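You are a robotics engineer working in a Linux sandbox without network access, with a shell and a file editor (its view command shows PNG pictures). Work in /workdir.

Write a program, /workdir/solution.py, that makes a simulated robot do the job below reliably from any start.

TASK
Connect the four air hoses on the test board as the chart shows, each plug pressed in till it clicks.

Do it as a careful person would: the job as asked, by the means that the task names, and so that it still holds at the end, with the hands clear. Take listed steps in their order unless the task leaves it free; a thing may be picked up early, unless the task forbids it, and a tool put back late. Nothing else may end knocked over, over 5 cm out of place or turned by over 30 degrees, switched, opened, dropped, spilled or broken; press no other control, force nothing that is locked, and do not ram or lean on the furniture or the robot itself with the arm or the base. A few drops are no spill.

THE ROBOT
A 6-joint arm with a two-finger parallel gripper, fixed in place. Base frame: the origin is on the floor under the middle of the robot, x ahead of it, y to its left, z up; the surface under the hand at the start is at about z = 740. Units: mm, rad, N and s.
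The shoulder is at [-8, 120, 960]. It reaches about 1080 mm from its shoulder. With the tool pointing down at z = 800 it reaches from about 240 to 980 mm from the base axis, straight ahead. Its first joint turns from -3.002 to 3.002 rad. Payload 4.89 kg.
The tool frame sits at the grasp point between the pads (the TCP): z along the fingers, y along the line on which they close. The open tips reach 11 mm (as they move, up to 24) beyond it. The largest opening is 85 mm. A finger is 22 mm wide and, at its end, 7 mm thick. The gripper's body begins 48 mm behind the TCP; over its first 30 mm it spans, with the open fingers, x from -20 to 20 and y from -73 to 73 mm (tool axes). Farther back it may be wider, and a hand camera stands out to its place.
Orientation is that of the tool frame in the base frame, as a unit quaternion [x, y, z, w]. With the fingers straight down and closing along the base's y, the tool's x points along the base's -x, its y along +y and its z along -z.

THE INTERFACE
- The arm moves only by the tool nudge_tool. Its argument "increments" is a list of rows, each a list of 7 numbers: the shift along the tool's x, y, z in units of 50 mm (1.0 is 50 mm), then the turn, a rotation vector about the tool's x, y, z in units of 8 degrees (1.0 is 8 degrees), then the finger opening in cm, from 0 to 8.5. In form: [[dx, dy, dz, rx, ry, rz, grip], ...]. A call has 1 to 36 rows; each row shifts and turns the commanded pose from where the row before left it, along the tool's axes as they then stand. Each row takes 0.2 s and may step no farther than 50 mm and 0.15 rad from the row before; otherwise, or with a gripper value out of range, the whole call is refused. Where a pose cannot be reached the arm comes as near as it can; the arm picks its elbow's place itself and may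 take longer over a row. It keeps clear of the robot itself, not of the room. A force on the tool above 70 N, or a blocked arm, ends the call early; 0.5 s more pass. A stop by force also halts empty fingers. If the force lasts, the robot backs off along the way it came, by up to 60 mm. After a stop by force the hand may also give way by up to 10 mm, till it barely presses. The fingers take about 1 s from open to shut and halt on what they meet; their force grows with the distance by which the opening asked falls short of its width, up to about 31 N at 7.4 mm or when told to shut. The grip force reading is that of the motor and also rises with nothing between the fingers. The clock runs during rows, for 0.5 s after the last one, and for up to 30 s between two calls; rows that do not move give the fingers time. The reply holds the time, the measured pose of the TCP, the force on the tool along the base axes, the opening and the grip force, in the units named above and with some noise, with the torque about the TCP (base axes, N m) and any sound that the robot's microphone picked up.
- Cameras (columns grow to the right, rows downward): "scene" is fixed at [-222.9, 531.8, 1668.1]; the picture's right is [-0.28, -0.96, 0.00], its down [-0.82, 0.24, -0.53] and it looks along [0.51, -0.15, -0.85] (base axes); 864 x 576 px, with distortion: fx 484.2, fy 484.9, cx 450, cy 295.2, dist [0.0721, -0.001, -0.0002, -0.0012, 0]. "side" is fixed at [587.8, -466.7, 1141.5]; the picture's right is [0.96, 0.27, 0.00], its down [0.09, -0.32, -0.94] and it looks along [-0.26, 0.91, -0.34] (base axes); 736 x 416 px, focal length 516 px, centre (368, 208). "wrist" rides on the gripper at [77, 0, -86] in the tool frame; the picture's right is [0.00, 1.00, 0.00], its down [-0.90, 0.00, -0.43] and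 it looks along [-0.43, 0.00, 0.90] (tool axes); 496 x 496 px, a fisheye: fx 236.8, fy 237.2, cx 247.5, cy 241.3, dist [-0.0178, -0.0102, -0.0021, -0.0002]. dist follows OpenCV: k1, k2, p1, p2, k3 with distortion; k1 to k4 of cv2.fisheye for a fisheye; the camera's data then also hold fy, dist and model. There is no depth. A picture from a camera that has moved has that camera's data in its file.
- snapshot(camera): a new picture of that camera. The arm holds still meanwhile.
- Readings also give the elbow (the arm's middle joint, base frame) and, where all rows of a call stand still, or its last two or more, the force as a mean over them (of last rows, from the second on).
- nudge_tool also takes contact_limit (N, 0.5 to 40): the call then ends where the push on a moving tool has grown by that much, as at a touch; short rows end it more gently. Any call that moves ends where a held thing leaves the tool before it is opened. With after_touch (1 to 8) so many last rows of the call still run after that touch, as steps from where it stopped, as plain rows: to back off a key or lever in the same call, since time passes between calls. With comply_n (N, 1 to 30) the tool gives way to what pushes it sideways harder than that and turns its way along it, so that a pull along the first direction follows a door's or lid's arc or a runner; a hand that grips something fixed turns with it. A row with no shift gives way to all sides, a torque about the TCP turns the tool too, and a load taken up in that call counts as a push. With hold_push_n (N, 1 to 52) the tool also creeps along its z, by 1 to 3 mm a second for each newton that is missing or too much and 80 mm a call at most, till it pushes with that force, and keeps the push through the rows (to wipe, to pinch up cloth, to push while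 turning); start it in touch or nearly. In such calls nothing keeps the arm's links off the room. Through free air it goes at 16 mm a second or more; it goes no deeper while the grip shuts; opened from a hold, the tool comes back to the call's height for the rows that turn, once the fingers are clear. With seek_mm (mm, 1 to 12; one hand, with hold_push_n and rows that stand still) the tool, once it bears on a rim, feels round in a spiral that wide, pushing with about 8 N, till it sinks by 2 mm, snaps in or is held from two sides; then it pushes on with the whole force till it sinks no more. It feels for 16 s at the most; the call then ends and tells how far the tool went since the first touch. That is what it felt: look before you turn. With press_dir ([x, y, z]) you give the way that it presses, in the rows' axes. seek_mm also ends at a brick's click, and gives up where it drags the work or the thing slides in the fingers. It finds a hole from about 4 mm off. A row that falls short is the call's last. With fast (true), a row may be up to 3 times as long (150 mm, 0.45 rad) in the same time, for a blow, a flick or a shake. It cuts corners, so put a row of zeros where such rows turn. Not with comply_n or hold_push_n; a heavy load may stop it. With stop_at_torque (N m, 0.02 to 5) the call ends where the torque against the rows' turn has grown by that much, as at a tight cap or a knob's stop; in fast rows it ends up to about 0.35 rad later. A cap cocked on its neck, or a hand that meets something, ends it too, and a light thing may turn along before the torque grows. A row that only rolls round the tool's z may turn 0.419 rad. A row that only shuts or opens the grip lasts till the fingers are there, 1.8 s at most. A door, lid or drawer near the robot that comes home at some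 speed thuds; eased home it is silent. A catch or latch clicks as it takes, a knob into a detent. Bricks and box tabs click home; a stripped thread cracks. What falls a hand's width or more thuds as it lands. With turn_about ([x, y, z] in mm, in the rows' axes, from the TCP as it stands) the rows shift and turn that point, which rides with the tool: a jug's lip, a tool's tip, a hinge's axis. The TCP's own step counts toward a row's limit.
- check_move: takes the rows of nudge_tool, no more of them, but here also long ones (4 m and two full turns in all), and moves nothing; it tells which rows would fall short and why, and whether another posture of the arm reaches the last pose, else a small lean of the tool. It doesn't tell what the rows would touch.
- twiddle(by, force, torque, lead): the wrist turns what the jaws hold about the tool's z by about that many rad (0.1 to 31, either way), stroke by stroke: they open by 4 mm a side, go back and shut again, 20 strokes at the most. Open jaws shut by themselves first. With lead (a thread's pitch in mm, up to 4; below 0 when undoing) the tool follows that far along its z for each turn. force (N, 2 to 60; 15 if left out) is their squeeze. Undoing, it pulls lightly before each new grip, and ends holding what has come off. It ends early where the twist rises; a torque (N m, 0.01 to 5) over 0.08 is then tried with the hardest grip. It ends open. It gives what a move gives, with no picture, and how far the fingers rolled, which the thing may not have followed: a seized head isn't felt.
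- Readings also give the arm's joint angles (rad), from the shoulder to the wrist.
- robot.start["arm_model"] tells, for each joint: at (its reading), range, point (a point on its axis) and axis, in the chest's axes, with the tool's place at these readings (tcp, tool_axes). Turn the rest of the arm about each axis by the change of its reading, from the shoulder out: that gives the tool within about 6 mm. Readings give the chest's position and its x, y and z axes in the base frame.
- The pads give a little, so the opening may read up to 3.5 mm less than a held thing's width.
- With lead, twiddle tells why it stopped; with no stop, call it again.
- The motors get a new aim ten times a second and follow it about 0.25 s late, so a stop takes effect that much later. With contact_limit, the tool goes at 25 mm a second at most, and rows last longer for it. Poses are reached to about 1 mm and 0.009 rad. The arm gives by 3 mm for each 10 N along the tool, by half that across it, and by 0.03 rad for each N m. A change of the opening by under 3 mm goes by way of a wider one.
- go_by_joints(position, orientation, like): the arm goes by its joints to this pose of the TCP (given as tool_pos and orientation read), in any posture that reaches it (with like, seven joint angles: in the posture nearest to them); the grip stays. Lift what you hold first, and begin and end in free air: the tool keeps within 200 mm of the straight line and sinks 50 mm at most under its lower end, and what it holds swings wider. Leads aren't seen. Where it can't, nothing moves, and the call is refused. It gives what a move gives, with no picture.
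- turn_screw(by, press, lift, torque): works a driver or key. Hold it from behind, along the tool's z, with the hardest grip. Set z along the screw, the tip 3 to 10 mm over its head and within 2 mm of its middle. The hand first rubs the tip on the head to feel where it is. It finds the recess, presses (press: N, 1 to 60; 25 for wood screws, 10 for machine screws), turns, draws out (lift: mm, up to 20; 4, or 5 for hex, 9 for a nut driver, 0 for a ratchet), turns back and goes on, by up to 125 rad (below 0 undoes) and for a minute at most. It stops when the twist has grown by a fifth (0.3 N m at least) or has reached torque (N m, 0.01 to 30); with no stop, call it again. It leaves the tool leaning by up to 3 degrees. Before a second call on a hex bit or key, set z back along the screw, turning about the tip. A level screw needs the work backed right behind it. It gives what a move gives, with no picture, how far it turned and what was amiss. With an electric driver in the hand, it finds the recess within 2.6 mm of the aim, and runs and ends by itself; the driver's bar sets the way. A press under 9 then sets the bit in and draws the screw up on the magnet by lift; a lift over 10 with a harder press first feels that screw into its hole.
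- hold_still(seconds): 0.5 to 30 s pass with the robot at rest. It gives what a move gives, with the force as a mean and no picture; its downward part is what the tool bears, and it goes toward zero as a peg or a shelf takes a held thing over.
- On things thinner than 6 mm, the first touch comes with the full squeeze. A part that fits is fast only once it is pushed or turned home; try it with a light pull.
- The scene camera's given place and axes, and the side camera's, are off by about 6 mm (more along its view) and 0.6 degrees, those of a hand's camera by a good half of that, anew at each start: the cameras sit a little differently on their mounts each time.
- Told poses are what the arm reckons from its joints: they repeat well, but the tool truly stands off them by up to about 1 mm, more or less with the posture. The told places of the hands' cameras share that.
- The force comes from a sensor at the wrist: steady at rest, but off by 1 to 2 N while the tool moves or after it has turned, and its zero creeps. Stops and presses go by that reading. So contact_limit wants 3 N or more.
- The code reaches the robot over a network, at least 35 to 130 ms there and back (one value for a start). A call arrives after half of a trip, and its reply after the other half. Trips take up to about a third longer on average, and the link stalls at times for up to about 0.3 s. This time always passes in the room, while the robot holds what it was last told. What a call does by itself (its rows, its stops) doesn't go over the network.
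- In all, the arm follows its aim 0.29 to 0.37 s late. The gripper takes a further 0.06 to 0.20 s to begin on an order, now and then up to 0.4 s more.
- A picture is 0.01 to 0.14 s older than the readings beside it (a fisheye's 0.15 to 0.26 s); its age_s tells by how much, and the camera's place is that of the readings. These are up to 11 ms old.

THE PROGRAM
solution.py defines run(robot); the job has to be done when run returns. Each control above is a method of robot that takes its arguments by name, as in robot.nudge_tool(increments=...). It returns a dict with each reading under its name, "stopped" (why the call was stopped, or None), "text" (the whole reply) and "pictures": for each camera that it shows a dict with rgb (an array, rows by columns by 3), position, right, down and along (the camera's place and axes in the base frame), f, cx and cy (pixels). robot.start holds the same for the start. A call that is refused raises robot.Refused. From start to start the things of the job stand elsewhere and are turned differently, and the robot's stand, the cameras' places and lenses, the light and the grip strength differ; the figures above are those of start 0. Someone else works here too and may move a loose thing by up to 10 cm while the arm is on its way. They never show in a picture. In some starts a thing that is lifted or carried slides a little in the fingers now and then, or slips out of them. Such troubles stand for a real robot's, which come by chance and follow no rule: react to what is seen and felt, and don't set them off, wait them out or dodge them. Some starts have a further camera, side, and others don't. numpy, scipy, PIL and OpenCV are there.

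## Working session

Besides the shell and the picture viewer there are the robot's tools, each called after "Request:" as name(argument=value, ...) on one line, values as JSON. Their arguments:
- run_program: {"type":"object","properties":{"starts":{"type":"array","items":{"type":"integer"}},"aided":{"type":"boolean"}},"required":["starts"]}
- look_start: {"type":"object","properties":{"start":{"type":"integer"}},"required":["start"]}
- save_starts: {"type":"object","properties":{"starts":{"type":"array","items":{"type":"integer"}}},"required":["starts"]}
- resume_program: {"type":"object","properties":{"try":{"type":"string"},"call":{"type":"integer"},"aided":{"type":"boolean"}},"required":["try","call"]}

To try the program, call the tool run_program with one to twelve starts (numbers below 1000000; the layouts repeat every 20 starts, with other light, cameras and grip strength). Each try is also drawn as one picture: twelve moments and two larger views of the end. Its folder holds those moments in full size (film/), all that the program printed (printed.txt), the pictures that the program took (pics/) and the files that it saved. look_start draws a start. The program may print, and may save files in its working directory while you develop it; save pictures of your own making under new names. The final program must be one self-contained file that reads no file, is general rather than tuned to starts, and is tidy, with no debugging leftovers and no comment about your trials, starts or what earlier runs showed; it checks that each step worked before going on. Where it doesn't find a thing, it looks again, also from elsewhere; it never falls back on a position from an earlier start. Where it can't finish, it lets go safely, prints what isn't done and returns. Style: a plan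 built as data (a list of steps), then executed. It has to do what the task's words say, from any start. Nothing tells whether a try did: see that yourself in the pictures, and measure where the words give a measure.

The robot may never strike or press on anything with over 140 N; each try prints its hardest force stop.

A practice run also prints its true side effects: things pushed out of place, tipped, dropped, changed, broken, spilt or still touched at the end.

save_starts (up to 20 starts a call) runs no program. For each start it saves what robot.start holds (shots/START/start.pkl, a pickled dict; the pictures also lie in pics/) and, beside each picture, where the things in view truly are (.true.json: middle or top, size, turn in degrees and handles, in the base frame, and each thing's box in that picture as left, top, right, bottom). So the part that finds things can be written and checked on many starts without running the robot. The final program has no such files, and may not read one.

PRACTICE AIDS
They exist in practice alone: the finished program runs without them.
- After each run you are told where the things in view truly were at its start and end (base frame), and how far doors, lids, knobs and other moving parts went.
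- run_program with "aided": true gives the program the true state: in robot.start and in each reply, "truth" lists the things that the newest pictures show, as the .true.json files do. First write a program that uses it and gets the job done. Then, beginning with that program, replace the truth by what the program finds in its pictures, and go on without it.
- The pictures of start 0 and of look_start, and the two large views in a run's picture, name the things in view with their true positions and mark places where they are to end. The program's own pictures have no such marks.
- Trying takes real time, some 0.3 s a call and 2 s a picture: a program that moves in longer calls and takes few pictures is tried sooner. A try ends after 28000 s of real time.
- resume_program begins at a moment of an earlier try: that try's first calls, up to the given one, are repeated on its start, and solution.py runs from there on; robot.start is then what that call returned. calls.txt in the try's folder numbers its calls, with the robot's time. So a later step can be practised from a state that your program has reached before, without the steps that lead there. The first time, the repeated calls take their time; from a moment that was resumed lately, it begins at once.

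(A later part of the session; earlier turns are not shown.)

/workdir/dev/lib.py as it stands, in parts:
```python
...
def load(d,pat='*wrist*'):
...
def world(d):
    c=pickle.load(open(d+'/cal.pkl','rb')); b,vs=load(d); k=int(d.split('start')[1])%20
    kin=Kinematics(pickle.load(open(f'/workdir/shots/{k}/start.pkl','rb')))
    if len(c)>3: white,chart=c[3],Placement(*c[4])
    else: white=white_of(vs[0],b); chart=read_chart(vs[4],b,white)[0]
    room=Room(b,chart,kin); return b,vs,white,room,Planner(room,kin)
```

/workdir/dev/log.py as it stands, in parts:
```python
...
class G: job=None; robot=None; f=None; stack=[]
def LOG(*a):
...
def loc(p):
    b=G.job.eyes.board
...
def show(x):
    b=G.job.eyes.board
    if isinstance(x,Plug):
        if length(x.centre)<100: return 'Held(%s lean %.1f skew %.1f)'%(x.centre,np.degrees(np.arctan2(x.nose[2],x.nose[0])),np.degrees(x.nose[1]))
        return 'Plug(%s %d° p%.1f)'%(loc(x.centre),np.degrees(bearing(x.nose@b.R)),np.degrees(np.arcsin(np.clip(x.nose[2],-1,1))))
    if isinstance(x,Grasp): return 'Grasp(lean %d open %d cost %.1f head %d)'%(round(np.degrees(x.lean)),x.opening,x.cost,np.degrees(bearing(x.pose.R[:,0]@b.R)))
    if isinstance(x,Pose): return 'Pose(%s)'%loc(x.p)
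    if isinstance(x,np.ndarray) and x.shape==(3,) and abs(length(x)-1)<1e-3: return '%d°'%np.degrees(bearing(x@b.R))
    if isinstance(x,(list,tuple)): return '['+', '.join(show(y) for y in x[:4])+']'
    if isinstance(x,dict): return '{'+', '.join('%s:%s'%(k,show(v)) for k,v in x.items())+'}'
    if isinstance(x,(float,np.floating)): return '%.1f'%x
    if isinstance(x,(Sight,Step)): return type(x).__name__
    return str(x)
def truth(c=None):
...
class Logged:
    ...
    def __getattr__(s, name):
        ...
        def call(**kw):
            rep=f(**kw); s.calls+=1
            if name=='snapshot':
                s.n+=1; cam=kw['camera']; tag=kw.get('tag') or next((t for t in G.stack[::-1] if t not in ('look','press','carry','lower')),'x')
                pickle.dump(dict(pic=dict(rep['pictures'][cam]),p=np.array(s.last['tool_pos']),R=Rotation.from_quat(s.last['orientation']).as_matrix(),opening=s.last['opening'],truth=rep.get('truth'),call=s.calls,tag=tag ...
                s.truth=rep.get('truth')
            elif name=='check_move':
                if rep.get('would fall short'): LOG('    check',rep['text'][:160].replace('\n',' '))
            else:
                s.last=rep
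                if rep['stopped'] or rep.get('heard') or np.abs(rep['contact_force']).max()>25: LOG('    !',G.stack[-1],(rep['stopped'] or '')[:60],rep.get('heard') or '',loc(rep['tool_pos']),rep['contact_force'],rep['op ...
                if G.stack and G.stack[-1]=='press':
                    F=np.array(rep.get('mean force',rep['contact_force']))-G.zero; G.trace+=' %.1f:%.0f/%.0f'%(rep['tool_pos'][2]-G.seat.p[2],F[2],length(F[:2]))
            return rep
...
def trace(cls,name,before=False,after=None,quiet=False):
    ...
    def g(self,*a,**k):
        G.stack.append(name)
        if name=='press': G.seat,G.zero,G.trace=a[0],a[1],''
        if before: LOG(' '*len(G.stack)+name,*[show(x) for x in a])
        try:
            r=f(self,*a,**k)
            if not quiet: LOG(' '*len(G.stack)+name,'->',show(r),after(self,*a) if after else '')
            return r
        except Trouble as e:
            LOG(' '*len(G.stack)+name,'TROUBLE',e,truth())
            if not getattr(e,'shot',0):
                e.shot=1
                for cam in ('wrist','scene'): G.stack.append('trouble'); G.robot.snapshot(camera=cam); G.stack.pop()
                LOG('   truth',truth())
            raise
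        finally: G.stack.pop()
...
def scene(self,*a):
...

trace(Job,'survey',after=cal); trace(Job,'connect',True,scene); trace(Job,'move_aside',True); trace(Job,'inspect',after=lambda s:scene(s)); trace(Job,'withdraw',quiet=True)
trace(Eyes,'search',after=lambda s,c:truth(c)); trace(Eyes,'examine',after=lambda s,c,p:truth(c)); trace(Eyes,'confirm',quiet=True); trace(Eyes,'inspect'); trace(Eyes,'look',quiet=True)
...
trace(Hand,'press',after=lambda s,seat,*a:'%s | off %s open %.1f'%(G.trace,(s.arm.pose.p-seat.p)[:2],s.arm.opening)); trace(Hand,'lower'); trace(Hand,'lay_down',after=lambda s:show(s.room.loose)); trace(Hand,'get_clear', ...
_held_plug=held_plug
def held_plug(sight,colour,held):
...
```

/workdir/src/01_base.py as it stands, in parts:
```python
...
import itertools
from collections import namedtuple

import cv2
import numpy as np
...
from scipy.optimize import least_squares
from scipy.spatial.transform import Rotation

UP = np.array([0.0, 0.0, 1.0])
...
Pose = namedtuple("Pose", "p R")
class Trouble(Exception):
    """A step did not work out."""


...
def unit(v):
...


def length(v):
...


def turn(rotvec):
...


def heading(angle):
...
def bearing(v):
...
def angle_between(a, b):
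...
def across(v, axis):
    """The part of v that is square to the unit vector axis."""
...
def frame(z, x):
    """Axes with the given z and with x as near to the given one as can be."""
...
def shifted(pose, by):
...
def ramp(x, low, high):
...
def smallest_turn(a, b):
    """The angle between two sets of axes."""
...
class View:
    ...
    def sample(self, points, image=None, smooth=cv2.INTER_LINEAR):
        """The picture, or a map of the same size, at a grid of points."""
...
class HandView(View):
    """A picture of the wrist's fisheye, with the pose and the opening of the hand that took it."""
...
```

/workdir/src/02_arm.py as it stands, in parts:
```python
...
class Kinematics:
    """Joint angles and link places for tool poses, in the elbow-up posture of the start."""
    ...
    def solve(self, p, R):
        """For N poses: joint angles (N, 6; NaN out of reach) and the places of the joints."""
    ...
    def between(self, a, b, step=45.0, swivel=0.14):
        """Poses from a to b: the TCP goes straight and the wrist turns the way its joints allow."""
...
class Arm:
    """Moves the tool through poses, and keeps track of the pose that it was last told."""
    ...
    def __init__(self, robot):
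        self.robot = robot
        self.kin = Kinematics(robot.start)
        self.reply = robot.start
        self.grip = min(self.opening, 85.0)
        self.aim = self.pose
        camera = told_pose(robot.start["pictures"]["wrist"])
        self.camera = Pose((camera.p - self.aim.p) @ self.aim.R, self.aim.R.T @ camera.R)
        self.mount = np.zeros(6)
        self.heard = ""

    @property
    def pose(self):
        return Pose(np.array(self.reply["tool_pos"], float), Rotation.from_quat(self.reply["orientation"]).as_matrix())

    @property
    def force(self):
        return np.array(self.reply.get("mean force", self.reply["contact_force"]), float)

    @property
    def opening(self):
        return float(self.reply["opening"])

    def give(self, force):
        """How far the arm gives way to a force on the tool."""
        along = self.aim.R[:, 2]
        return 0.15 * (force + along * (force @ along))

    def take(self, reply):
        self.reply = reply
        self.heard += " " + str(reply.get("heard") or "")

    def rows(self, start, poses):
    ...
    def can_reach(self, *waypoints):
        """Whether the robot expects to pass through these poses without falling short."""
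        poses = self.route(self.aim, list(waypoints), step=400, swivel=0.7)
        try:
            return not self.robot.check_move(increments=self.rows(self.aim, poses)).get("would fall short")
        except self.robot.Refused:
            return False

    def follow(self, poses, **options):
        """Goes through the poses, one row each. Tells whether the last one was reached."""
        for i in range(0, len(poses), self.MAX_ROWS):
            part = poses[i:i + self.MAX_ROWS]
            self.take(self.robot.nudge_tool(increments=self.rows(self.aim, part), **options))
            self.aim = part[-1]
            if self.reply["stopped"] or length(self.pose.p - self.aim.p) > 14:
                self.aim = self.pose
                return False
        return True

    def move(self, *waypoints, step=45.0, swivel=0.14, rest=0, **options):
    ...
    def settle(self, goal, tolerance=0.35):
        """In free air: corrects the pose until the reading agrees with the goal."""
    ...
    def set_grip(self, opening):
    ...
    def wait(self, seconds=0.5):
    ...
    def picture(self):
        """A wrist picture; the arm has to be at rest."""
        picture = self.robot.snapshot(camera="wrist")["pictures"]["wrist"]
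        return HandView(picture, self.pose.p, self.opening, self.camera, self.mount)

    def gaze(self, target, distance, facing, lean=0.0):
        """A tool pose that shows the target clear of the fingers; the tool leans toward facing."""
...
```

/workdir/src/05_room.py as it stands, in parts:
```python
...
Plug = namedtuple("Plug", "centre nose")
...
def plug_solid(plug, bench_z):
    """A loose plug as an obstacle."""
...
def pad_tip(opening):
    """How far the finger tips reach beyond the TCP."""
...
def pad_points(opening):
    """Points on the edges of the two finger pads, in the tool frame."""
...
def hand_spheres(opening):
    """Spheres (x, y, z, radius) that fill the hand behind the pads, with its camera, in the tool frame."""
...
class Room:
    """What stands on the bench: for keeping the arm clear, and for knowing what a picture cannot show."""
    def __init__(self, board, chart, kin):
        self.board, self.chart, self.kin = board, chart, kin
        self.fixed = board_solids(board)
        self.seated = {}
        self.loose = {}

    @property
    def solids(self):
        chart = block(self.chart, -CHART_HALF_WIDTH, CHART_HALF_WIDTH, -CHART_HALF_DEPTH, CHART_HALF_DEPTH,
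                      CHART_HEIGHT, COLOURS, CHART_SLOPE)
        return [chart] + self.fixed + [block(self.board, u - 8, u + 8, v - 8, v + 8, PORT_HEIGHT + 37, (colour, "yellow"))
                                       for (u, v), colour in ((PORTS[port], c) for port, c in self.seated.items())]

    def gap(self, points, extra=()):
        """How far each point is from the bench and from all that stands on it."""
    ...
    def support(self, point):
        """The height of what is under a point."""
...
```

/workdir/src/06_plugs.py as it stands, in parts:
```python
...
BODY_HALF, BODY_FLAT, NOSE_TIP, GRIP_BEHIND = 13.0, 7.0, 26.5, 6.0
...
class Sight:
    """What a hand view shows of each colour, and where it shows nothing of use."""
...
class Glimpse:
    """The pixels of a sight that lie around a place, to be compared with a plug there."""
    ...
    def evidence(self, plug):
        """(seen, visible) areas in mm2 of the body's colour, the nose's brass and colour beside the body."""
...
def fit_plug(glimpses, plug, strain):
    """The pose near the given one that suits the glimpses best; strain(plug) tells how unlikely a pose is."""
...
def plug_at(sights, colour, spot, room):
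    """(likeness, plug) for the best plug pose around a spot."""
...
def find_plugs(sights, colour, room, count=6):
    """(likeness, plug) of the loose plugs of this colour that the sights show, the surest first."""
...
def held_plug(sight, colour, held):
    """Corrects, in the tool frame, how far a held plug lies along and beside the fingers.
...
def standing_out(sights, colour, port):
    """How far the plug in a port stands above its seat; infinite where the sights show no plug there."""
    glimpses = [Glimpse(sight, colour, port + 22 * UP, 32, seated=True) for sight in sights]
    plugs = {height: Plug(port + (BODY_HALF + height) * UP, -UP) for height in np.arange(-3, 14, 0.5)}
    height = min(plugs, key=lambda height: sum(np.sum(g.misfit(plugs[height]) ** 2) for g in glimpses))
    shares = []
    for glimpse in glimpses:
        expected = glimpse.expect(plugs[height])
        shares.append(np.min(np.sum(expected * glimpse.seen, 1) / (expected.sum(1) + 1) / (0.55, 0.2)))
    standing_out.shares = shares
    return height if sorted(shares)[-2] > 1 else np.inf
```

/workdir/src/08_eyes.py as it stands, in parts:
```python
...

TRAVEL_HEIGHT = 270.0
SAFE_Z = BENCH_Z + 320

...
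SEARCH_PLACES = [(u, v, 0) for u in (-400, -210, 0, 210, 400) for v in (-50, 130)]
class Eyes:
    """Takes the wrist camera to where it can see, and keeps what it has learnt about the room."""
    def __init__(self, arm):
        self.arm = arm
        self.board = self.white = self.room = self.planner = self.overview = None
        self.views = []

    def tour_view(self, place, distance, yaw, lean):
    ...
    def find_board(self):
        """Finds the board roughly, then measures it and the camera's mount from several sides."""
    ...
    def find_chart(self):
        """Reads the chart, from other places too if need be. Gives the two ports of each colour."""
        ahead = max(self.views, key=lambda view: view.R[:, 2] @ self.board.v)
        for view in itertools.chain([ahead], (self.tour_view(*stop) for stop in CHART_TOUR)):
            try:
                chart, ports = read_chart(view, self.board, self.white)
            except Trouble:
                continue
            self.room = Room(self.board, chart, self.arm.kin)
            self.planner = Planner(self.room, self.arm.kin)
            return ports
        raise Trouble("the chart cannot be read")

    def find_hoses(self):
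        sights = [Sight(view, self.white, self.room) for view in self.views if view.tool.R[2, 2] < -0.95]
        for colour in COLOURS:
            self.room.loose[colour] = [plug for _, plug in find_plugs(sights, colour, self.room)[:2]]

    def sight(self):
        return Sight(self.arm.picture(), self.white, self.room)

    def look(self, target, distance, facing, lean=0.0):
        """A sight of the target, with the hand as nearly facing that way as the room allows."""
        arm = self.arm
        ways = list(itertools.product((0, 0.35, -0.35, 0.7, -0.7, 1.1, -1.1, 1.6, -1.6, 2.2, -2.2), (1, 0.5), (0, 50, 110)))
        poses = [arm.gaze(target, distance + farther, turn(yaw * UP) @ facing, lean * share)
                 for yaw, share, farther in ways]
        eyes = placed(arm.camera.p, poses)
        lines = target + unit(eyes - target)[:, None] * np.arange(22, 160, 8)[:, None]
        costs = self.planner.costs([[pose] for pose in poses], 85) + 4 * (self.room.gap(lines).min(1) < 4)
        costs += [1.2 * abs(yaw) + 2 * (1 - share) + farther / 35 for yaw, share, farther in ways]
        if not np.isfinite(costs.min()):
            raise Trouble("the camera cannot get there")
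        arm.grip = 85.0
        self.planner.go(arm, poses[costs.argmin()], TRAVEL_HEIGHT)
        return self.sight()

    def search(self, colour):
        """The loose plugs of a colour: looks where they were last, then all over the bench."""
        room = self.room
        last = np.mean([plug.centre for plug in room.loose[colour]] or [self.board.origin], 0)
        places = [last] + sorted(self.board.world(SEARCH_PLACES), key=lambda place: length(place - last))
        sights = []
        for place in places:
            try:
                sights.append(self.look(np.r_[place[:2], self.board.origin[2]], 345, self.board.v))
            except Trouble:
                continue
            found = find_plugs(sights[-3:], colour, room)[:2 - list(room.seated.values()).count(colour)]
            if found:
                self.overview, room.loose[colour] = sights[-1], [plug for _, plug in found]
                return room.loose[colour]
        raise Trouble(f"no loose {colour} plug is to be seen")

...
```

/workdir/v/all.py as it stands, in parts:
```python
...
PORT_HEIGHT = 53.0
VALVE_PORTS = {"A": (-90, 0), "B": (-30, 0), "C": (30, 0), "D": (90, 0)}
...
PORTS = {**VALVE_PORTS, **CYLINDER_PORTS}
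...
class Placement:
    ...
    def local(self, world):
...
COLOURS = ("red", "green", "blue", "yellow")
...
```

```bash
cd /workdir && python3 - <<'E'
import glob,re,numpy as np
for d in sorted(glob.glob('runs/01[12]_*')):
    mx=[]
    for l in open(d+'/log.txt'):
        if 'press ->' in l:
            t=re.findall(r' (-?[\d.]+):(-?\d+)/(\d+)',l)
            if t and float(t[-1][0])<2.5: mx.append(max(int(x[1]) for x in t))
    print(d,mx)
E
grep -h "press ->" runs/012_start8/log.txt | sed -n 1,4p | cut -c1-220; python3 -c "
import pickle;s=pickle.load(open('/workdir/shots/0/start.pkl','rb'));print(s['arm_model']['range'],list(s))"
```

```text
runs/011_start0 []
runs/011_start1 [13, 12, 14, 14, 12, 13, 12, 13]
runs/011_start12 [12, 12, 13, 14, 14, 14, 12, 13]
runs/011_start5 [13, 13, 13, 14, 12, 13, 13, 13]
runs/012_start0 [13, 12, 13, 13, 12, 13, 14]
runs/012_start2 [13, 14, 12, 12, 14, 13, 12, 14]
runs/012_start3 [13, 13, 12, 12, 22, 7, 21, 9, 23, 23, 23, 9, 22, 9, 23, 14, 12, 13]
runs/012_start4 [13, 14, 14, 13, 13, 14, 13, 14]
runs/012_start6 [13, 13, 12, 12, 13, 12, 13, 14]
runs/012_start7 [13, 12, 13, 13, 12, 12, 14, 13]
runs/012_start8 [13, 12, 13, 11, 13, 14, 12, 11]
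runs/012_start9 [14, 13, 12, 12, 17, 13, 15]
[49 t96]    press -> 5.7  16.0:0/0 13.8:-0/1 13.1:-0/0 12.1:-0/1 11.0:1/0 10.0:3/1 9.6:4/2 7.6:3/0 7.1:4/0 6.3:7/1 5.7:8/2 | off [-0.6 -0.1] open 16.3
[53 t102]    press -> 1.3  5.4:9/0 4.8:11/1 4.2:13/3 1.3:10/1 | off [-0.4  0.2] open 16.3
[92 t174]    press -> 4.8  15.4:-0/0 13.5:-1/1 12.6:-0/1 11.0:0/2 10.1:1/1 9.4:3/1 8.9:4/1 7.0:2/1 6.6:4/1 5.7:7/1 4.8:9/2 | off [0.1 0.1] open 16.3
[95 t179]    press -> 1.5  4.5:10/1 3.9:12/1 1.5:10/2 | off [-0.1 -0. ] open 16.3
[[-2.96706, 2.96706], [-1.65806, 1.95477], [0.0, 0.0], [0.03491, 2.86234], [-1.15192, 4.76475], [-2.96706, 2.96706], [-3.05433, 3.05433]] ['stopped', 'text', 'clock', 'tool_pos', 'orientation', 'contact_force', 'wrist_torque', 'opening', 'gripper_force', 'joint angles', 'elbow', 'chest position', 'chest axes', 'pictures', 'arm_model']
```

```bash
cd /workdir && cp -r src dev/src_v1 && python3 - <<'E'
import re
def edit(path,*pairs):
    s=open(path).read()
    for a,b in pairs:
        assert s.count(a)==1,(path,a,s.count(a))
        s=s.replace(a,b)
    open(path,'w').write(s)

edit('src/01_base.py',
('from collections import namedtuple\n','from collections import namedtuple\nfrom contextlib import suppress\n'),
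('from scipy.spatial.transform','from scipy.spatial import cKDTree\nfrom scipy.spatial.transform'),
('''    """A step did not work out."""
''','''    """A step did not work out. The weight tells how much that speaks against trying the same again."""

    def __init__(self, message, weight=1.0):
        super().__init__(message)
        self.weight = weight
'''))

edit('src/02_arm.py',
('''        self.mount = np.zeros(6)
        self.heard = ""
''','''        self.mount = np.zeros(6)
        self.sensor_offset = np.zeros(3)
        self.sounds = []
'''),
('''    @property
    def opening(self):''','''    @property
    def load(self):
        """The force on the tool without the sensor's offset, which turns with the tool."""
        return self.force - self.pose.R @ self.sensor_offset

    def tare(self):
        self.sensor_offset = self.force @ self.pose.R

    def times_heard(self, sound):
        return sum(sound in heard for heard in self.sounds)

    @property
    def opening(self):'''),
('''        self.heard += " " + str(reply.get("heard") or "")
''','''        self.sounds.append(str(reply.get("heard")))
'''),
('''        poses = self.route(self.aim, list(waypoints), step=400, swivel=0.7)
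        try:
            return not self.robot.check_move(increments=self.rows(self.aim, poses)).get("would fall short")
        except self.robot.Refused:
            return False
''','''        try:
            poses = self.route(self.aim, list(waypoints), step=400, swivel=0.7)
            return not self.robot.check_move(increments=self.rows(self.aim, poses)).get("would fall short")
        except (Trouble, self.robot.Refused):
            return False
'''),
('''            self.take(self.robot.nudge_tool(increments=self.rows(self.aim, part), **options))
''','''            try:
                self.take(self.robot.nudge_tool(increments=self.rows(self.aim, part), **options))
            except self.robot.Refused as refusal:
                raise Trouble(f"a move was refused: {refusal}") from refusal
'''),
('''        picture = self.robot.snapshot(camera="wrist")["pictures"]["wrist"]
        return HandView(picture, self.pose.p, self.opening, self.camera, self.mount)
''','''        reply = self.robot.snapshot(camera="wrist")
        self.sounds.append(str(reply.get("heard")))
        return HandView(reply["pictures"]["wrist"], self.pose.p, self.opening, self.camera, self.mount)
'''))

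edit('src/05_room.py',
('''        self.seated = {}
        self.loose = {}
''','''        self.seated = {}
        self.loose = {colour: [] for colour in COLOURS}

    def seats(self, colour):
        """The ports that hold a plug of this colour."""
        return [port for port, seated in self.seated.items() if seated == colour]

    def foot(self, point):
        """The place on the bench right under a point."""
        return np.r_[point[:2], self.board.origin[2]]
'''))

edit('src/06_plugs.py',
('''    standing_out.shares = shares
    return height if sorted(shares)[-2] > 1 else np.inf
''','''    return height if sorted(shares)[-2] > 0.25 else np.inf


# ---------------------------------------------------------------- seeing hoses

def strands_beside(sights, plug, room):
    """Points of hoses that lie right beside a plug, where the finger tips have to go."""
    ticks, axes = np.arange(-36.0, 37), frame(UP, plug.nose + 0.01)
    along, beside = np.meshgrid(ticks, ticks[np.abs(ticks) > 9])
    points = np.r_[plug.centre[:2], room.support(plug.centre) + 2] + np.stack([along, beside, 0 * along], -1) @ axes.T
    seen = [sight.view.sample(points, np.max([sight.tint[c] * ~sight.decoy[c] for c in COLOURS], 0)) for sight in sights]
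    return points[np.min(seen, 0) > 0.5]


class HoseMap:
    """Where each colour was last seen lying on the bench."""

    def __init__(self, room):
        u, v = np.meshgrid(np.arange(-500.0, 500, 2), np.arange(-150.0, 200, 2))
        self.room, self.cells = room, room.board.world(np.stack([u, v, 0 * u + 3], -1))
        self.seen = {colour: np.zeros(u.shape, bool) for colour in COLOURS}

    def note(self, sight):
        view = sight.view
        shown = view.sample(self.cells, (sight.clear & ~sight.hand).astype(np.float32)) > 0.9
        shown &= length((self.cells - view.p)[..., :2]) < 280
        for colour in COLOURS:
            tint = view.sample(self.cells, sight.tint[colour] * ~sight.decoy[colour])
            self.seen[colour][shown] = tint[shown] > 0.35

    def forget(self, colour):
        self.seen[colour][:] = False

    def points(self, colour):
        """The brass of other plugs would pass for yellow and is left out."""
        points = self.cells[self.seen[colour]]
        for plug in [plug for other in COLOURS if colour == "yellow" != other for plug in self.room.loose[other]]:
            points = points[length(points - plug.centre - 3 * plug.nose) > 29]
        return points

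    def distance(self, points, colours):
        """How far the points are from hoses of these colours; specks don't count."""
        hoses = np.concatenate([np.full((5, 3), 1e4)] + [self.points(colour) for colour in colours])
        return cKDTree(hoses[:, :2]).query(points[..., :2], k=5)[0][..., -1]

    def clutter(self, points, colour):
        """From 0 to 1: how near the points are to the other hoses."""
        return ramp(-self.distance(points, [other for other in COLOURS if other != colour]), -65, -15)

    def crossed(self, colour):
        """Whether another loose hose lies over, under or against this one."""
        others = [other for other in COLOURS if other != colour and not self.room.seats(other)]
        return np.sum(self.distance(self.points(colour), others) < 9) > 3
'''))
E
cat > src/07_planner.py <<'E'

# ---------------------------------------------------------------- choosing poses

Grasp = namedtuple("Grasp", "pose held lean opening cost")
Around = namedtuple("Around", "plugs strands", defaults=((), np.zeros((0, 3))))

TIP_OVER_PORT = 4.0
LEANS, BEST_LEAN = np.radians([40, 45, 50, 55, 60]), np.radians(50)
ANY_LEANS = np.radians([-30, -15, 0, 15, 30, 45, 60])

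# A hose with one end seated draws its other plug to within this reach of the port.
HOSE_REACH = 300.0
# Held this high, a hose hangs clear of the bench, its free plug this far behind the fingers.
HANG_HEIGHT, HANG_BEHIND, HANG_OVER_BOARD = 450.0, 75.0, 110.0
# (distance from the port, height) of the hand as it lays a hanging hose down, keeping it taut.
LAYING_ARC = [(300, HANG_HEIGHT), (300, 405), (185, 365), (85, 290), (0, 250)]


def grasp_pose(plug, lean, skew=0.0, roll=0.0, higher=0.0):
    """The tool pose that takes a plug from behind, leaning over its hose, and the plug as it is then held."""
    down = turn(roll * plug.nose) @ unit(across(-UP - 0.01, plug.nose))
    ahead = turn(skew * down) @ plug.nose
    cos, sin, tip = np.cos(lean), np.sin(lean), pad_tip(16)
    R = frame(cos * down + sin * ahead, cos * ahead - sin * down)
    nose, below = np.array([cos, 0, sin]), np.array([-sin, 0, cos])
    depth = 11 * abs(sin) + tip * cos - (BODY_FLAT - 1 - higher)
    along = 11 * cos + tip * sin + TIP_OVER_PORT - BODY_HALF if lean > 0.6 else tip * sin
    held = Plug(depth * below + along * nose, nose)
    return Pose(plug.centre - R @ held.centre, R), held


def holding(held, plug, toward):
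    """The tool pose that brings a held plug into the given pose, the fingers pointing as near toward as can be."""
    R = frame(plug.nose, toward) @ frame(held.nose, UP).T
    return Pose(plug.centre - R @ held.centre, R)


def seat_pose(held, port, facing):
    """The tool pose in which a held plug sits home in a port."""
    return holding(held, Plug(port + BODY_HALF * UP, -UP), facing)


def tipped(held, tip_shift):
    """A held plug after it has tipped between the pads, so that its tip lies farther from the camera."""
    pivot = held.centre - GRIP_BEHIND * held.nose
    nose = turn([0, -tip_shift / (NOSE_TIP + GRIP_BEHIND), 0]) @ held.nose
    return Plug(pivot + GRIP_BEHIND * nose, nose)


def backed(pose, distance):
    return shifted(pose, -distance * pose.R[:, 2])


def placed(points, poses):
    """Points of the tool frame at each of the poses."""
    return np.array([points @ pose.R.T + pose.p for pose in poses])


def cheapest(options):
    """The options that can be done, by rising cost; each begins with its cost."""
    return sorted((option for option in options if np.isfinite(option[0])), key=lambda option: option[0])


class Planner:
    """Judges tool poses by how clear the arm stays and how freely its joints can move."""

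    def __init__(self, room, hoses, arm):
        self.room, self.hoses, self.arm, self.kin = room, hoses, arm, arm.kin

    def margins(self, poses, opening, extra=()):
        """For each pose, the gap around the hand and the arm, and how awkward the posture is (inf: impossible)."""
        joints, at = self.kin.solve(np.array([pose.p for pose in poses]), np.array([pose.R for pose in poses]))
        spheres = hand_spheres(opening)
        hand = self.room.gap(placed(spheres[:, :3], poses), extra) - spheres[:, 3]
        forearm = at["knuckle"] + (self.kin.elbow_side - self.kin.wrist_side) * at["side"]
        links = np.stack([at["wrist"], at["knuckle"], (at["wrist"] + at["knuckle"]) / 2, forearm,
                          (forearm + at["knuckle"]) / 2, 0.75 * forearm + 0.25 * at["elbow"]], 1)
        arm = self.room.gap(np.nan_to_num(links)) - np.array([68, 68, 50, 68, 55, 55])
        spare = np.minimum(joints - self.kin.limits[:, 0], self.kin.limits[:, 1] - joints).min(1)
        spare = np.minimum.reduce([spare, np.sin(joints[:, 4]) - 0.2, joints[:, 2] - 0.3])
        out = np.sum((at["knuckle"] - self.kin.base) * np.cross(at["side"], UP), -1)
        out = out + 0.4 * np.maximum(at["knuckle"][:, 2] - self.kin.base[2] - 60, 0)
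        awkward = 2 * ramp(-spare, -0.35, -0.05) + 3 * ramp(-out, -260, -170)
        return np.minimum(hand.min(1), arm.min(1)), np.where((spare > 0.05) & (out > 165), awkward, np.inf)

    def costs(self, courses, opening, extra=()):
        """A cost for each course of poses (all of one length): infinite where it can't be done."""
        gap, awkward = self.margins(sum(courses, []), opening, extra)
        gap, awkward = gap.reshape(len(courses), -1).min(1), awkward.reshape(len(courses), -1).max(1)
        return np.where(gap > 1, 4 * ramp(-gap, -14, 0) ** 2 + awkward, np.inf)

    def pad_gaps(self, poses, opening, extra=()):
        return self.room.gap(placed(pad_points(opening), poses), extra).min(1)

    @staticmethod
    def pinches(poses, opening, strands):
        """For each pose, whether the finger tips would meet a hose on the bench as they close."""
        tips = np.array([(x, side * y, pad_tip(16)) for x in (-11, -5, 0, 5, 11) for side in (-1, 1)
                         for y in np.linspace(9, opening / 2 + 7, 5)])
        if not len(strands):
            return np.zeros(len(poses), bool)
        tips = placed(tips, poses)
        near = cKDTree(strands[:, :2]).query(tips[..., :2], k=2)[0][..., -1] < 3.5
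        return np.any(near & (tips[..., 2] < strands[0, 2] + 1.5), 1)

    def grasps(self, plug, leans, around=Around()):
        """The ways to take a plug, the best first."""
        extra = [plug_solid(other, self.room.board.origin[2]) for other in around.plugs]
        rolls = [0.0] if abs(plug.nose[2]) < 0.4 else np.arange(-5, 7) * np.pi / 6
        ways = list(itertools.product(leans, (0, -0.14, 0.14, -0.28, 0.28), rolls, (0.0, 1.5, 3.0)))
        poses, helds = zip(*(grasp_pose(plug, *way) for way in ways))
        found = []
        for opening in (34.0, 25.0, 21.0):
            costs = self.costs([[shifted(pose, rise * UP) for rise in (0, 25, 60, 110)] for pose in poses], opening, extra)
            costs += 5 * self.pinches(poses, opening, around.strands) + ((34 - opening) / 9) ** 2
            costs += ramp(-self.pad_gaps([shifted(pose, 3 * UP) for pose in poses], opening + 3, extra), -3, 0)
            pads = np.minimum.reduce([self.pad_gaps([shifted(pose, rise * UP) for pose in poses], width, extra)
                                      for width, rise in ((opening, 0), (opening, 12), (17, 0))])
            for (lean, skew, _, higher), pose, held, cost, pad in zip(ways, poses, helds, costs, pads):
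                if pad > -0.3 and np.isfinite(cost) and 16 + 34 * abs(skew) < opening - 3:
                    found.append(Grasp(pose, held, lean, opening, cost + 16 * skew ** 2 + 0.55 * higher ** 2))
        return sorted(found, key=lambda grasp: grasp.cost)

    def twists(self, start, poses):
        """A cost for how far the wrist rolls, and so twists the hose, from the start to each pose."""
        joints, _ = self.kin.solve(np.array([pose.p for pose in [start] + poses]),
                                   np.array([pose.R for pose in [start] + poses]))
        return 0.12 * np.nan_to_num(joints[1:, 5] - joints[0, 5]) ** 2

    def facings(self, held, start, port, trail):
        """(cost, direction) for the ways to stand over a port; the hose should trail away from the hand."""
        ways = [heading(angle) for angle in np.arange(36) * np.pi / 18]
        seats = [seat_pose(held, self.room.board.port(port), way) for way in ways]
        costs = self.costs([[seat, shifted(seat, 45 * UP), backed(seat, 35), shifted(backed(seat, 35), 70 * UP)]
                            for seat in seats], 28)
        costs += self.twists(start, seats) + [0.7 * angle_between(way, trail) ** 2 for way in ways]
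        return cheapest(zip(costs, ways))

    def deliveries(self, grasps, port, trail):
        """(cost, grasp, facing) for the ways to take a plug and to put it into a port, the best first."""
        found = []
        for lean in LEANS:
            for grasp in [grasp for grasp in grasps if grasp.lean == lean][:2]:
                found += [(grasp.cost + cost + 2 * abs(lean - BEST_LEAN), grasp, facing)
                          for cost, facing in self.facings(grasp.held, grasp.pose, port, trail)[:2]]
        return cheapest(found)

    def ease_of_taking(self, plug, around=Around()):
        """The cost of the best usual grasp of a plug."""
        return min([grasp.cost for grasp in self.grasps(plug, [BEST_LEAN], around)] + [np.inf])

    def raised(self, pose, height, inward):
        """The pose at least so high over the bench, and so much nearer to the robot."""
        p = np.r_[pose.p[:2], max(pose.p[2], self.room.board.origin[2] + height)]
        return Pose(p - inward * unit(across(p - self.kin.base, UP)), pose.R)

    def clearance(self, start, waypoints):
        """The least gap along a route, up to 25 mm; near its ends less is asked. Negative where it can't be done."""
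        try:
            poses = self.arm.route(start, waypoints, step=25, swivel=0.1)
        except Trouble:
            return -np.inf
        gap, awkward = self.margins(poses, self.arm.grip)
        from_start, from_end = (length(np.array([pose.p for pose in poses]) - end.p) for end in (start, poses[-1]))
        if np.isinf(awkward[from_start > 40]).any():
            return -np.inf
        return min(25.0, np.min(gap + np.where(from_start < 120, 25, 0) + np.where(from_end < 120, 0.3 * (122 - from_end), 0)))

    def route(self, start, goal, heights):
        """Waypoints to the goal, over the first of the heights at which the arm keeps well clear."""
        best = (0.0, None)
        for inward, height in itertools.product((0, 70, 150, -80), heights):
            waypoints = [self.raised(end, height, inward) for end in (start, goal)] + [goal]
            best = max(best, (self.clearance(start, waypoints), waypoints), key=lambda option: option[0])
            if best[0] >= 25 - inward / 10:
                break
        if best[1] is None:
            raise Trouble("there is no free way for the arm")
        return best[1]

    def layings(self, colour, ports, source):
        """(cost, port, direction): how to lay a hose out from a port so that its other plug can be taken well."""
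        room, board, found = self.room, self.room.board, []
        loops = [np.linspace(*map(board.port, room.seats(other)), 12) for other in COLOURS if len(room.seats(other)) == 2]
        for port, angle in itertools.product(ports, np.arange(72) * np.pi / 36):
            way, foot = heading(angle), room.foot(board.port(port))
            line = foot + np.linspace(0, HOSE_REACH + HANG_BEHIND, 16)[:, None] * way
            (u, v, _), (far_u, far_v, _) = board.local([foot + HOSE_REACH * way, line[-1]])
            if abs(u) > 245 and abs(far_u) < 480 and -100 < far_v < 170:
                cost = 4 * self.hoses.clutter(line[11:14], colour).mean() + self.hoses.clutter(line[14:], colour).mean()
                cost += 2 * (u * board.local(source)[0] < 0) + ramp(-abs(u), -275, -245) + ramp(-far_v, 75, 100)
                cost += sum(ramp(-cKDTree(loop[:, :2]).query(line[:, :2])[0].min(), -40, 0) for loop in loops)
                found.append((cost, port, way))
        return cheapest((cost + self.ease_of_taking(Plug(room.foot(board.port(port)) + HOSE_REACH * way + BODY_FLAT * UP, way)),
                         port, way) for cost, port, way in cheapest(found)[:8])

    def laying_route(self, start, port, way, goal):
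        """Waypoints that lift a hose till it hangs, and lay it down along the way on their course to the goal."""
        board, foot = self.room.board, self.room.foot(self.room.board.port(port))
        arc = [Pose(foot + out * way + up * UP, frame(-UP, -way)) for out, up in LAYING_ARC]
        u, v, _ = board.local(start.p)
        place = Pose(board.world([np.clip(u, -380, 380), np.clip(v, -10, 60), 0]), frame(-UP, start.R[:, 0]))
        for inward in (0, 70, 150, 220):
            with suppress(Trouble):
                hang = self.raised(place, HANG_HEIGHT, inward)
                over = [hang] + self.kin.between(hang, arc[0], step=60, swivel=0.3)
                hanging = np.abs(board.local(placed(np.array([-HANG_BEHIND, 0, 0]), over))[:, 0])
                over = [shifted(pose, HANG_OVER_BOARD * ramp(-u, -300, -220) * UP) for pose, u in zip(over, hanging)]
                waypoints = over + arc[1:] + [shifted(goal, 45 * UP), goal]
                if self.clearance(start, waypoints) > 3:
                    return waypoints
        raise Trouble("there is no free way to lay the hose out")

    def resting_places(self, colour, held, source):
        """(pose, plug): where a held plug whose hose comes from the source may be laid down, the best first."""
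        room, found = self.room, []
        ring = 38 * np.array([heading(angle) for angle in np.arange(12) * np.pi / 6])
        spots = room.board.world([(u, v, 0) for u in np.arange(-400, 401, 20) for v in np.arange(-90, 141, 15)])
        for spot, clutter in zip(spots, self.hoses.clutter(spots, colour)):
            spot[2], away = room.support(spot), across(spot - source, UP)
            if 150 < length(away) < HOSE_REACH + 30 and np.abs(room.gap(spot + ring + 4 * UP) - 4).max() < 0.6:
                cost = 3 * clutter + abs(length(away) - 280) / 80 + ramp(-room.board.local(spot)[1], 50, 110)
                found += [(cost + abs(yaw), Plug(spot + BODY_FLAT * UP, turn(yaw * UP) @ unit(away))) for yaw in (0, 0.6, -0.6)]
        places = []
        for cost, plug in cheapest(found)[:24]:
            pose = holding(held, plug, -UP)
            pose = shifted(pose, max(0.5, 1 - self.pad_gaps([pose], 16)[0]) * UP)
            cost += self.costs([[pose, shifted(pose, 50 * UP)]], 34)[0] + self.ease_of_taking(plug)
            places.append((cost, pose, plug))
        return [place[1:] for place in cheapest(places)]

E
python3 - <<'E'
def edit(path,*pairs):
    s=open(path).read()
    for a,b in pairs:
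        assert s.count(a)==1,(path,a,s.count(a))
        s=s.replace(a,b)
    open(path,'w').write(s)
p='/workdir/src/08_eyes.py'
s=open(p).read()
s=s[:s.index("    def find_hoses(self):")]+'''    def find_hoses(self):
        sights = [Sight(view, self.white, self.room) for view in self.views if view.tool.R[2, 2] < -0.95]
        for sight in sights:
            self.hoses.note(sight)
        for colour in COLOURS:
            self.room.loose[colour] = [plug for _, plug in find_plugs(sights, colour, self.room)[:2]]

    def go(self, goal):
        """Takes the empty hand to a pose, high over all that stands on the bench."""
        arm = self.arm
        if not arm.move(*self.planner.route(arm.aim, goal, TRAVEL_HEIGHTS), rest=2, step=36):
            raise Trouble("the hand was stopped on its way")
        arm.aim = arm.pose

    def sight(self):
        return Sight(self.arm.picture(), self.white, self.room)

    def look(self, target, distance, facing, lean=0.0):
        """A sight of the target, with the hand as nearly facing that way as the room allows."""
        arm = self.arm
        ways = list(itertools.product((0, 0.35, -0.35, 0.7, -0.7, 1.1, -1.1, 1.6, -1.6, 2.2, -2.2), (1, 0.5), (0, 50, 110)))
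        poses = [arm.gaze(target, distance + farther, turn(yaw * UP) @ facing, lean * share)
                 for yaw, share, farther in ways]
        eyes = placed(arm.camera.p, poses)
        lines = target + unit(eyes - target)[:, None] * np.arange(22, 160, 8)[:, None]
        costs = self.planner.costs([[pose] for pose in poses], 85) + 4 * (self.room.gap(lines).min(1) < 4)
        costs += [1.2 * abs(yaw) + 2 * (1 - share) + farther / 35 for yaw, share, farther in ways]
        arm.grip = 85.0
        for _, pose in cheapest(zip(costs, poses))[:3]:
            with suppress(Trouble):
                self.go(pose)
                return self.sight()
        raise Trouble("the camera cannot get there")

    def search(self, colour):
        """The loose plugs of a colour: looks where they were last, then all over the bench."""
        room, sights = self.room, []
        last = np.mean([plug.centre for plug in room.loose[colour]] or [self.board.origin], 0)
        for place in [last] + sorted(self.board.world(SEARCH_PLACES), key=lambda place: length(place - last)):
            with suppress(Trouble):
                sights.append(self.look(room.foot(place), 380, self.board.v))
                self.hoses.note(sights[-1])
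                found = [plug for _, plug in find_plugs(sights[-3:], colour, room)
                         if all(length(plug.centre - phantom) > 20 for phantom in self.phantoms)]
                if found:
                    room.loose[colour] = found[:2 - len(room.seats(colour))]
                    return room.loose[colour]
        self.phantoms.clear()
        raise Trouble(f"no loose {colour} plug is to be seen", 2)

    def examine(self, colour, rough):
        """The exact pose of a plug, from close by on both sides, and what lies around it."""
        room, side = self.room, unit(np.cross(UP, rough.nose + 0.01))
        sights = [self.look(rough.centre, 190, facing, 0.6)
                  for facing in sorted((side, -side), key=lambda facing: -facing @ self.board.v)]
        found = [plug_at(sights, colour, rough.centre, room)]
        if found[0][0] < 0.3:
            found = [entry for entry in find_plugs(sights, colour, room, 3) if length(entry[1].centre - rough.centre) < 50]
        if not found:
            self.phantoms.append(rough.centre)
            raise Trouble(f"the {colour} plug is not where it seemed to be", 0.5)
        plug = found[0][1]
        rest_z = room.support(plug.centre) + BODY_FLAT
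        if abs(plug.centre[2] - rest_z) < 1.5 and abs(plug.nose[2]) < 0.05:
            plug = Plug(np.r_[plug.centre[:2], rest_z], unit(across(plug.nose, UP)))
        others = [other for tint in COLOURS for _, other in find_plugs(sights, tint, room, 3)]
        return plug, Around([other for other in others if 12 < length(other.centre - plug.centre) < 200],
                            strands_beside(sights, plug, room))

    def confirm(self, colour, plug):
        """With the open hand right over a plug: how it lies now."""
        glimpses, axes = [Glimpse(self.sight(), colour, plug.centre)], frame(plug.nose, UP + 0.01)
        now = fit_plug(glimpses, plug, lambda trial: np.r_[(trial.centre - plug.centre) @ axes * [5, 0.2, 0.2],
                                                           60 * (trial.nose @ axes[:, 0])])
        seen, visible = glimpses[0].evidence(now)[0]
        if seen < 0.4 * visible or length(now.centre - plug.centre) > 20 or angle_between(now.nose, plug.nose) > 0.7:
            raise Trouble(f"the {colour} plug has moved", 0.7)
        return now

    def inspect(self):
        """For each filled port, how far its plug stands above the seat; infinite where it is gone."""
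        bare = Room(self.board, self.room.chart, self.arm.kin)
        views = [self.look(self.board.world([u, 70, PORT_HEIGHT]), 370, turn(yaw * UP) @ self.board.v, 0.6).view
                 for u, yaw in ((-110, -1.2), (-60, 0), (60, 0), (110, 1.2))]
        sights = [Sight(view, self.white, bare) for view in views]
        return {port: standing_out(sights, colour, self.board.port(port)) for port, colour in self.room.seated.items()}

'''
open(p,'w').write(s)
edit(p,('TRAVEL_HEIGHT = 270.0\n','TRAVEL_HEIGHTS = (280, 330, 400, 480, 220, 170)\n'),
('''        self.board = self.white = self.room = self.planner = self.overview = None
        self.views = []
''','''        self.board = self.white = self.room = self.hoses = self.planner = None
        self.views, self.phantoms = [], []
'''),
('''            self.planner = Planner(self.room, self.arm.kin)
''','''            self.hoses = HoseMap(self.room)
            self.planner = Planner(self.room, self.hoses, self.arm)
'''))
E
cat > src/09_job.py <<'E'

# ---------------------------------------------------------------- handling plugs

LOW_CARRY, HIGH_CARRY = (180, 230, 280, 130), (250, 210, 290, 170)
PLUG_GRIP = (12.5, 17.6)
RIM_HEIGHT, HOVER_HEIGHT = 12.2, 34.0
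TUG_FORCE, SNAG_FORCE, FEEL_FORCE, PRESS_FORCE = 4.0, 5.5, 7.0, 17.5
# Where the tip of a held plug may be, ahead of and beside the place at which it is expected.
TIP_GUESSES = [(0, 0), (-3, 0), (3, 0), (-6, 0), (-9, 0), (6, 0), (0, 2.5), (0, -2.5)]


class Hand:
    """Takes plugs, carries them, presses them into ports and lays them down."""

    def __init__(self, arm, eyes):
        self.arm, self.eyes, self.room, self.planner = arm, eyes, eyes.room, eyes.planner
        self.colour = self.held = None
        self.facings = {}

    def check_grip(self):
        if self.arm.opening < PLUG_GRIP[0]:
            raise Trouble(f"the {self.colour} plug has slipped out of the fingers", 0.4)

    def lower(self, goal):
        """Goes down to the goal or till something is in the way. Tells how far short it stays."""
        for _ in range(4):
            before = self.arm.pose.p
            if self.arm.move(goal, rest=1, contact_limit=8) or length(self.arm.pose.p - before) < 1.5:
                break
        return length(self.arm.pose.p - goal.p)

    def close_on(self, colour, pose, held):
        """Goes the last bit to a grasp and shuts the fingers on the plug."""
        arm, opening = self.arm, self.arm.grip
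        arm.tare()
        if self.lower(pose) > 3.2:
            raise Trouble(f"the fingers met something beside the {colour} plug")
        short = (pose.p - arm.pose.p) @ arm.pose.R * [1, 0, 1]
        arm.set_grip(0)
        if not PLUG_GRIP[0] < arm.opening < PLUG_GRIP[1]:
            arm.set_grip(opening)
            raise Trouble(f"the fingers did not close on the {colour} plug alone")
        self.colour, self.held = colour, Plug(held.centre + short, held.nose)

    def take(self, colour, plug, grasp):
        """Takes a loose plug, following it if it shifts as the hand comes down on its hose."""
        arm, pose = self.arm, grasp.pose
        arm.grip = grasp.opening
        self.eyes.go(shifted(pose, 35 * UP))
        for _ in range(3):
            arm.settle(shifted(pose, 16 * UP))
            now = self.eyes.confirm(colour, plug)
            if length(now.centre - plug.centre) < 2.5 and angle_between(now.nose, plug.nose) < 0.13:
                break
            swing = turn((bearing(now.nose) - bearing(plug.nose)) * UP)
            pose, plug = Pose(now.centre + swing @ (pose.p - plug.centre), swing @ pose.R), now
            if np.isinf(self.planner.costs([[pose]], grasp.opening)[0]):
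                raise Trouble(f"the {colour} plug has moved", 0.7)
        self.close_on(colour, pose, grasp.held)
        self.eyes.hoses.forget(colour)
        self.eyes.phantoms.clear()
        self.carry([shifted(arm.aim, 40 * UP)])

    def carry(self, waypoints):
        """Goes slowly through the waypoints with a plug, and does not pull on a hose that has caught."""
        arm = self.arm
        poses, stalls = arm.route(arm.aim, waypoints, step=25, swivel=0.09), 0
        while stalls < 3:
            arrived = arm.follow(arm.route(arm.aim, poses[:1]) + poses[1:] + 2 * poses[-1:], contact_limit=TUG_FORCE)
            if not arrived:
                arm.wait()
            self.check_grip()
            arm.aim = arm.pose
            if length(arm.load) > SNAG_FORCE:
                break
            if arrived:
                return
            passed = np.argmin([length(pose.p - arm.aim.p) + 280 * smallest_turn(pose.R, arm.aim.R) for pose in poses])
            poses, stalls = poses[passed:], 0 if passed else stalls + 1
        raise Trouble(f"the {self.colour} hose has caught on something", 1.5)

    def route(self, start, colour, held, port, facing, laying):
        """The waypoints that bring a held plug over its port; with laying, the hose is laid out that way first."""
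        hover = shifted(seat_pose(held, self.room.board.port(port), facing), HOVER_HEIGHT * UP)
        if laying is not None:
            return self.planner.laying_route(start, port, laying, hover)
        return self.planner.route(start, hover, HIGH_CARRY if self.room.seats(colour) else LOW_CARRY)

    def press(self, seat, unloaded, limit):
        """Goes down by small steps, yielding sideways, till the plug snaps in or pushes back with the limit."""
        arm, touched, snaps = self.arm, False, self.arm.times_heard("snap")
        for _ in range(30):
            force, off = arm.force - unloaded, arm.pose.p - seat.p
            if force[2] > limit or arm.times_heard("snap") > snaps or off[2] < -7:
                break
            touched = touched or length(force) > 2.5
            aside = 0.8 * arm.give(across(force, UP)) if touched else -0.7 * across(off, UP)
            arm.move(shifted(arm.aim, aside - (2.0 if off[2] > RIM_HEIGHT + 2.5 else 1.3) * UP), rest=3)
            self.check_grip()
        return arm.pose.p[2] - seat.p[2]

    def insert(self, port, facing):
        """Feels for the port's mouth with the plug's tip and presses the plug in till it clicks."""
        arm, place, snaps, stalls = self.arm, self.room.board.port(port), self.arm.times_heard("snap"), 0
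        self.held = held_plug(self.eyes.sight(), self.colour, self.held)
        for ahead, beside in TIP_GUESSES:
            seat = seat_pose(tipped(self.held, ahead), place + beside * np.cross(UP, facing), facing)
            arm.settle(shifted(seat, (RIM_HEIGHT + 6) * UP))
            arm.wait()
            unloaded = arm.force
            if self.press(seat, unloaded, FEEL_FORCE) < RIM_HEIGHT - 3.5 and arm.times_heard("snap") == snaps:
                stalls += self.press(seat, unloaded, PRESS_FORCE) < RIM_HEIGHT - 6
            arm.move(shifted(arm.aim, arm.give(arm.force - unloaded - 3 * UP)), rest=3)
            if arm.times_heard("snap") > snaps:
                self.room.seated[port], self.facings[port] = self.colour, facing
                self.let_go(28, 35)
                return
            arm.move(shifted(arm.aim, (seat.p[2] + RIM_HEIGHT + 6 - arm.pose.p[2]) * UP), step=4, rest=1)
            self.check_grip()
            if stalls > 2:
                break
        raise Trouble(f"the {self.colour} plug did not click into {port}")

    def unplug(self, port, height=0.0):
        """Takes hold of the plug that stands in a port, so high over its seat, and draws it out. Tells the facing."""
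        arm, room, place = self.arm, self.room, self.room.board.port(port)
        held = grasp_pose(Plug(place, heading(0)), BEST_LEAN)[1]
        for _, facing in self.planner.facings(held, arm.aim, port, self.facings[port])[:6]:
            pose = seat_pose(held, place + (height + 1) * UP, facing)
            if arm.can_reach(shifted(pose, 150 * UP), pose):
                arm.grip = 30.0
                self.eyes.go(backed(pose, 40))
                arm.settle(backed(pose, 30))
                self.close_on(room.seated[port], pose, held)
                arm.move(shifted(arm.aim, (HOVER_HEIGHT - height) * UP), step=3, rest=2)
                self.check_grip()
                del room.seated[port]
                return facing
        raise Trouble(f"the fingers cannot get at the plug in {port}")

    def let_go(self, opening, back):
        arm = self.arm
        arm.set_grip(opening)
        self.colour = self.held = None
        arm.aim = arm.pose
        arm.move(backed(arm.aim, back), shifted(backed(arm.aim, back), 70 * UP), step=20, rest=1)

    def lay_down(self):
        """Lays the held plug on a free spot, in a way that suits the next grasp."""
        arm, room, colour = self.arm, self.room, self.colour
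        ends = [room.board.port(port) for port in room.seats(colour)] + [plug.centre for plug in room.loose[colour]]
        for pose, plug in self.planner.resting_places(colour, self.held, (ends + [room.board.origin])[0])[:6]:
            if arm.can_reach(shifted(pose, LOW_CARRY[0] * UP), pose):
                self.carry(self.planner.route(arm.aim, shifted(pose, 25 * UP), LOW_CARRY))
                self.lower(pose)
                room.loose[colour] = room.loose[colour][:1 - len(room.seats(colour))] + [plug]
                self.let_go(30, 0)
                return
        raise Trouble(f"there is no free place for the {colour} plug")

    def put_down(self):
        """Lets go of whatever is held, as low as the hand can get from where it is."""
        arm, colour = self.arm, self.colour
        if arm.opening > 2:
            poses = [shifted(arm.aim, -depth * UP) for depth in np.arange(0.0, 600, 10)]
            free = np.isfinite(self.planner.costs([[pose] for pose in poses], 30)) & (self.planner.pad_gaps(poses, 30) > 12)
            arm.move(poses[max(np.argmin(free) - 1, 0)], contact_limit=TUG_FORCE)
        self.room.loose[colour] = self.room.loose[colour][:1 - len(self.room.seats(colour))] + [Plug(arm.pose.p, -UP)]
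        self.let_go(30, 0)

    def get_clear(self):
        """After a trouble: frees the hand and rises."""
        arm = self.arm
        arm.aim = arm.pose
        with suppress(Trouble):
            if self.held and arm.opening > PLUG_GRIP[0]:
                self.lay_down()
        with suppress(Trouble):
            if self.held:
                self.put_down()
            arm.move(self.planner.raised(arm.aim, 130, 0), step=15, rest=1)


# ---------------------------------------------------------------- the job

Step = namedtuple("Step", "action args")
Way = namedtuple("Way", "cost grasp port facing laying")

TRIES, ROUNDS = 12, 4
PATIENCE = 3.0
LAYING_COST, WORST_COST = 3.5, 14.0
PROUD_HEIGHT = 5.5


class Job:
    """The steps of the job. Each first sees what is left of it, so that it can be repeated."""

    def __init__(self, robot):
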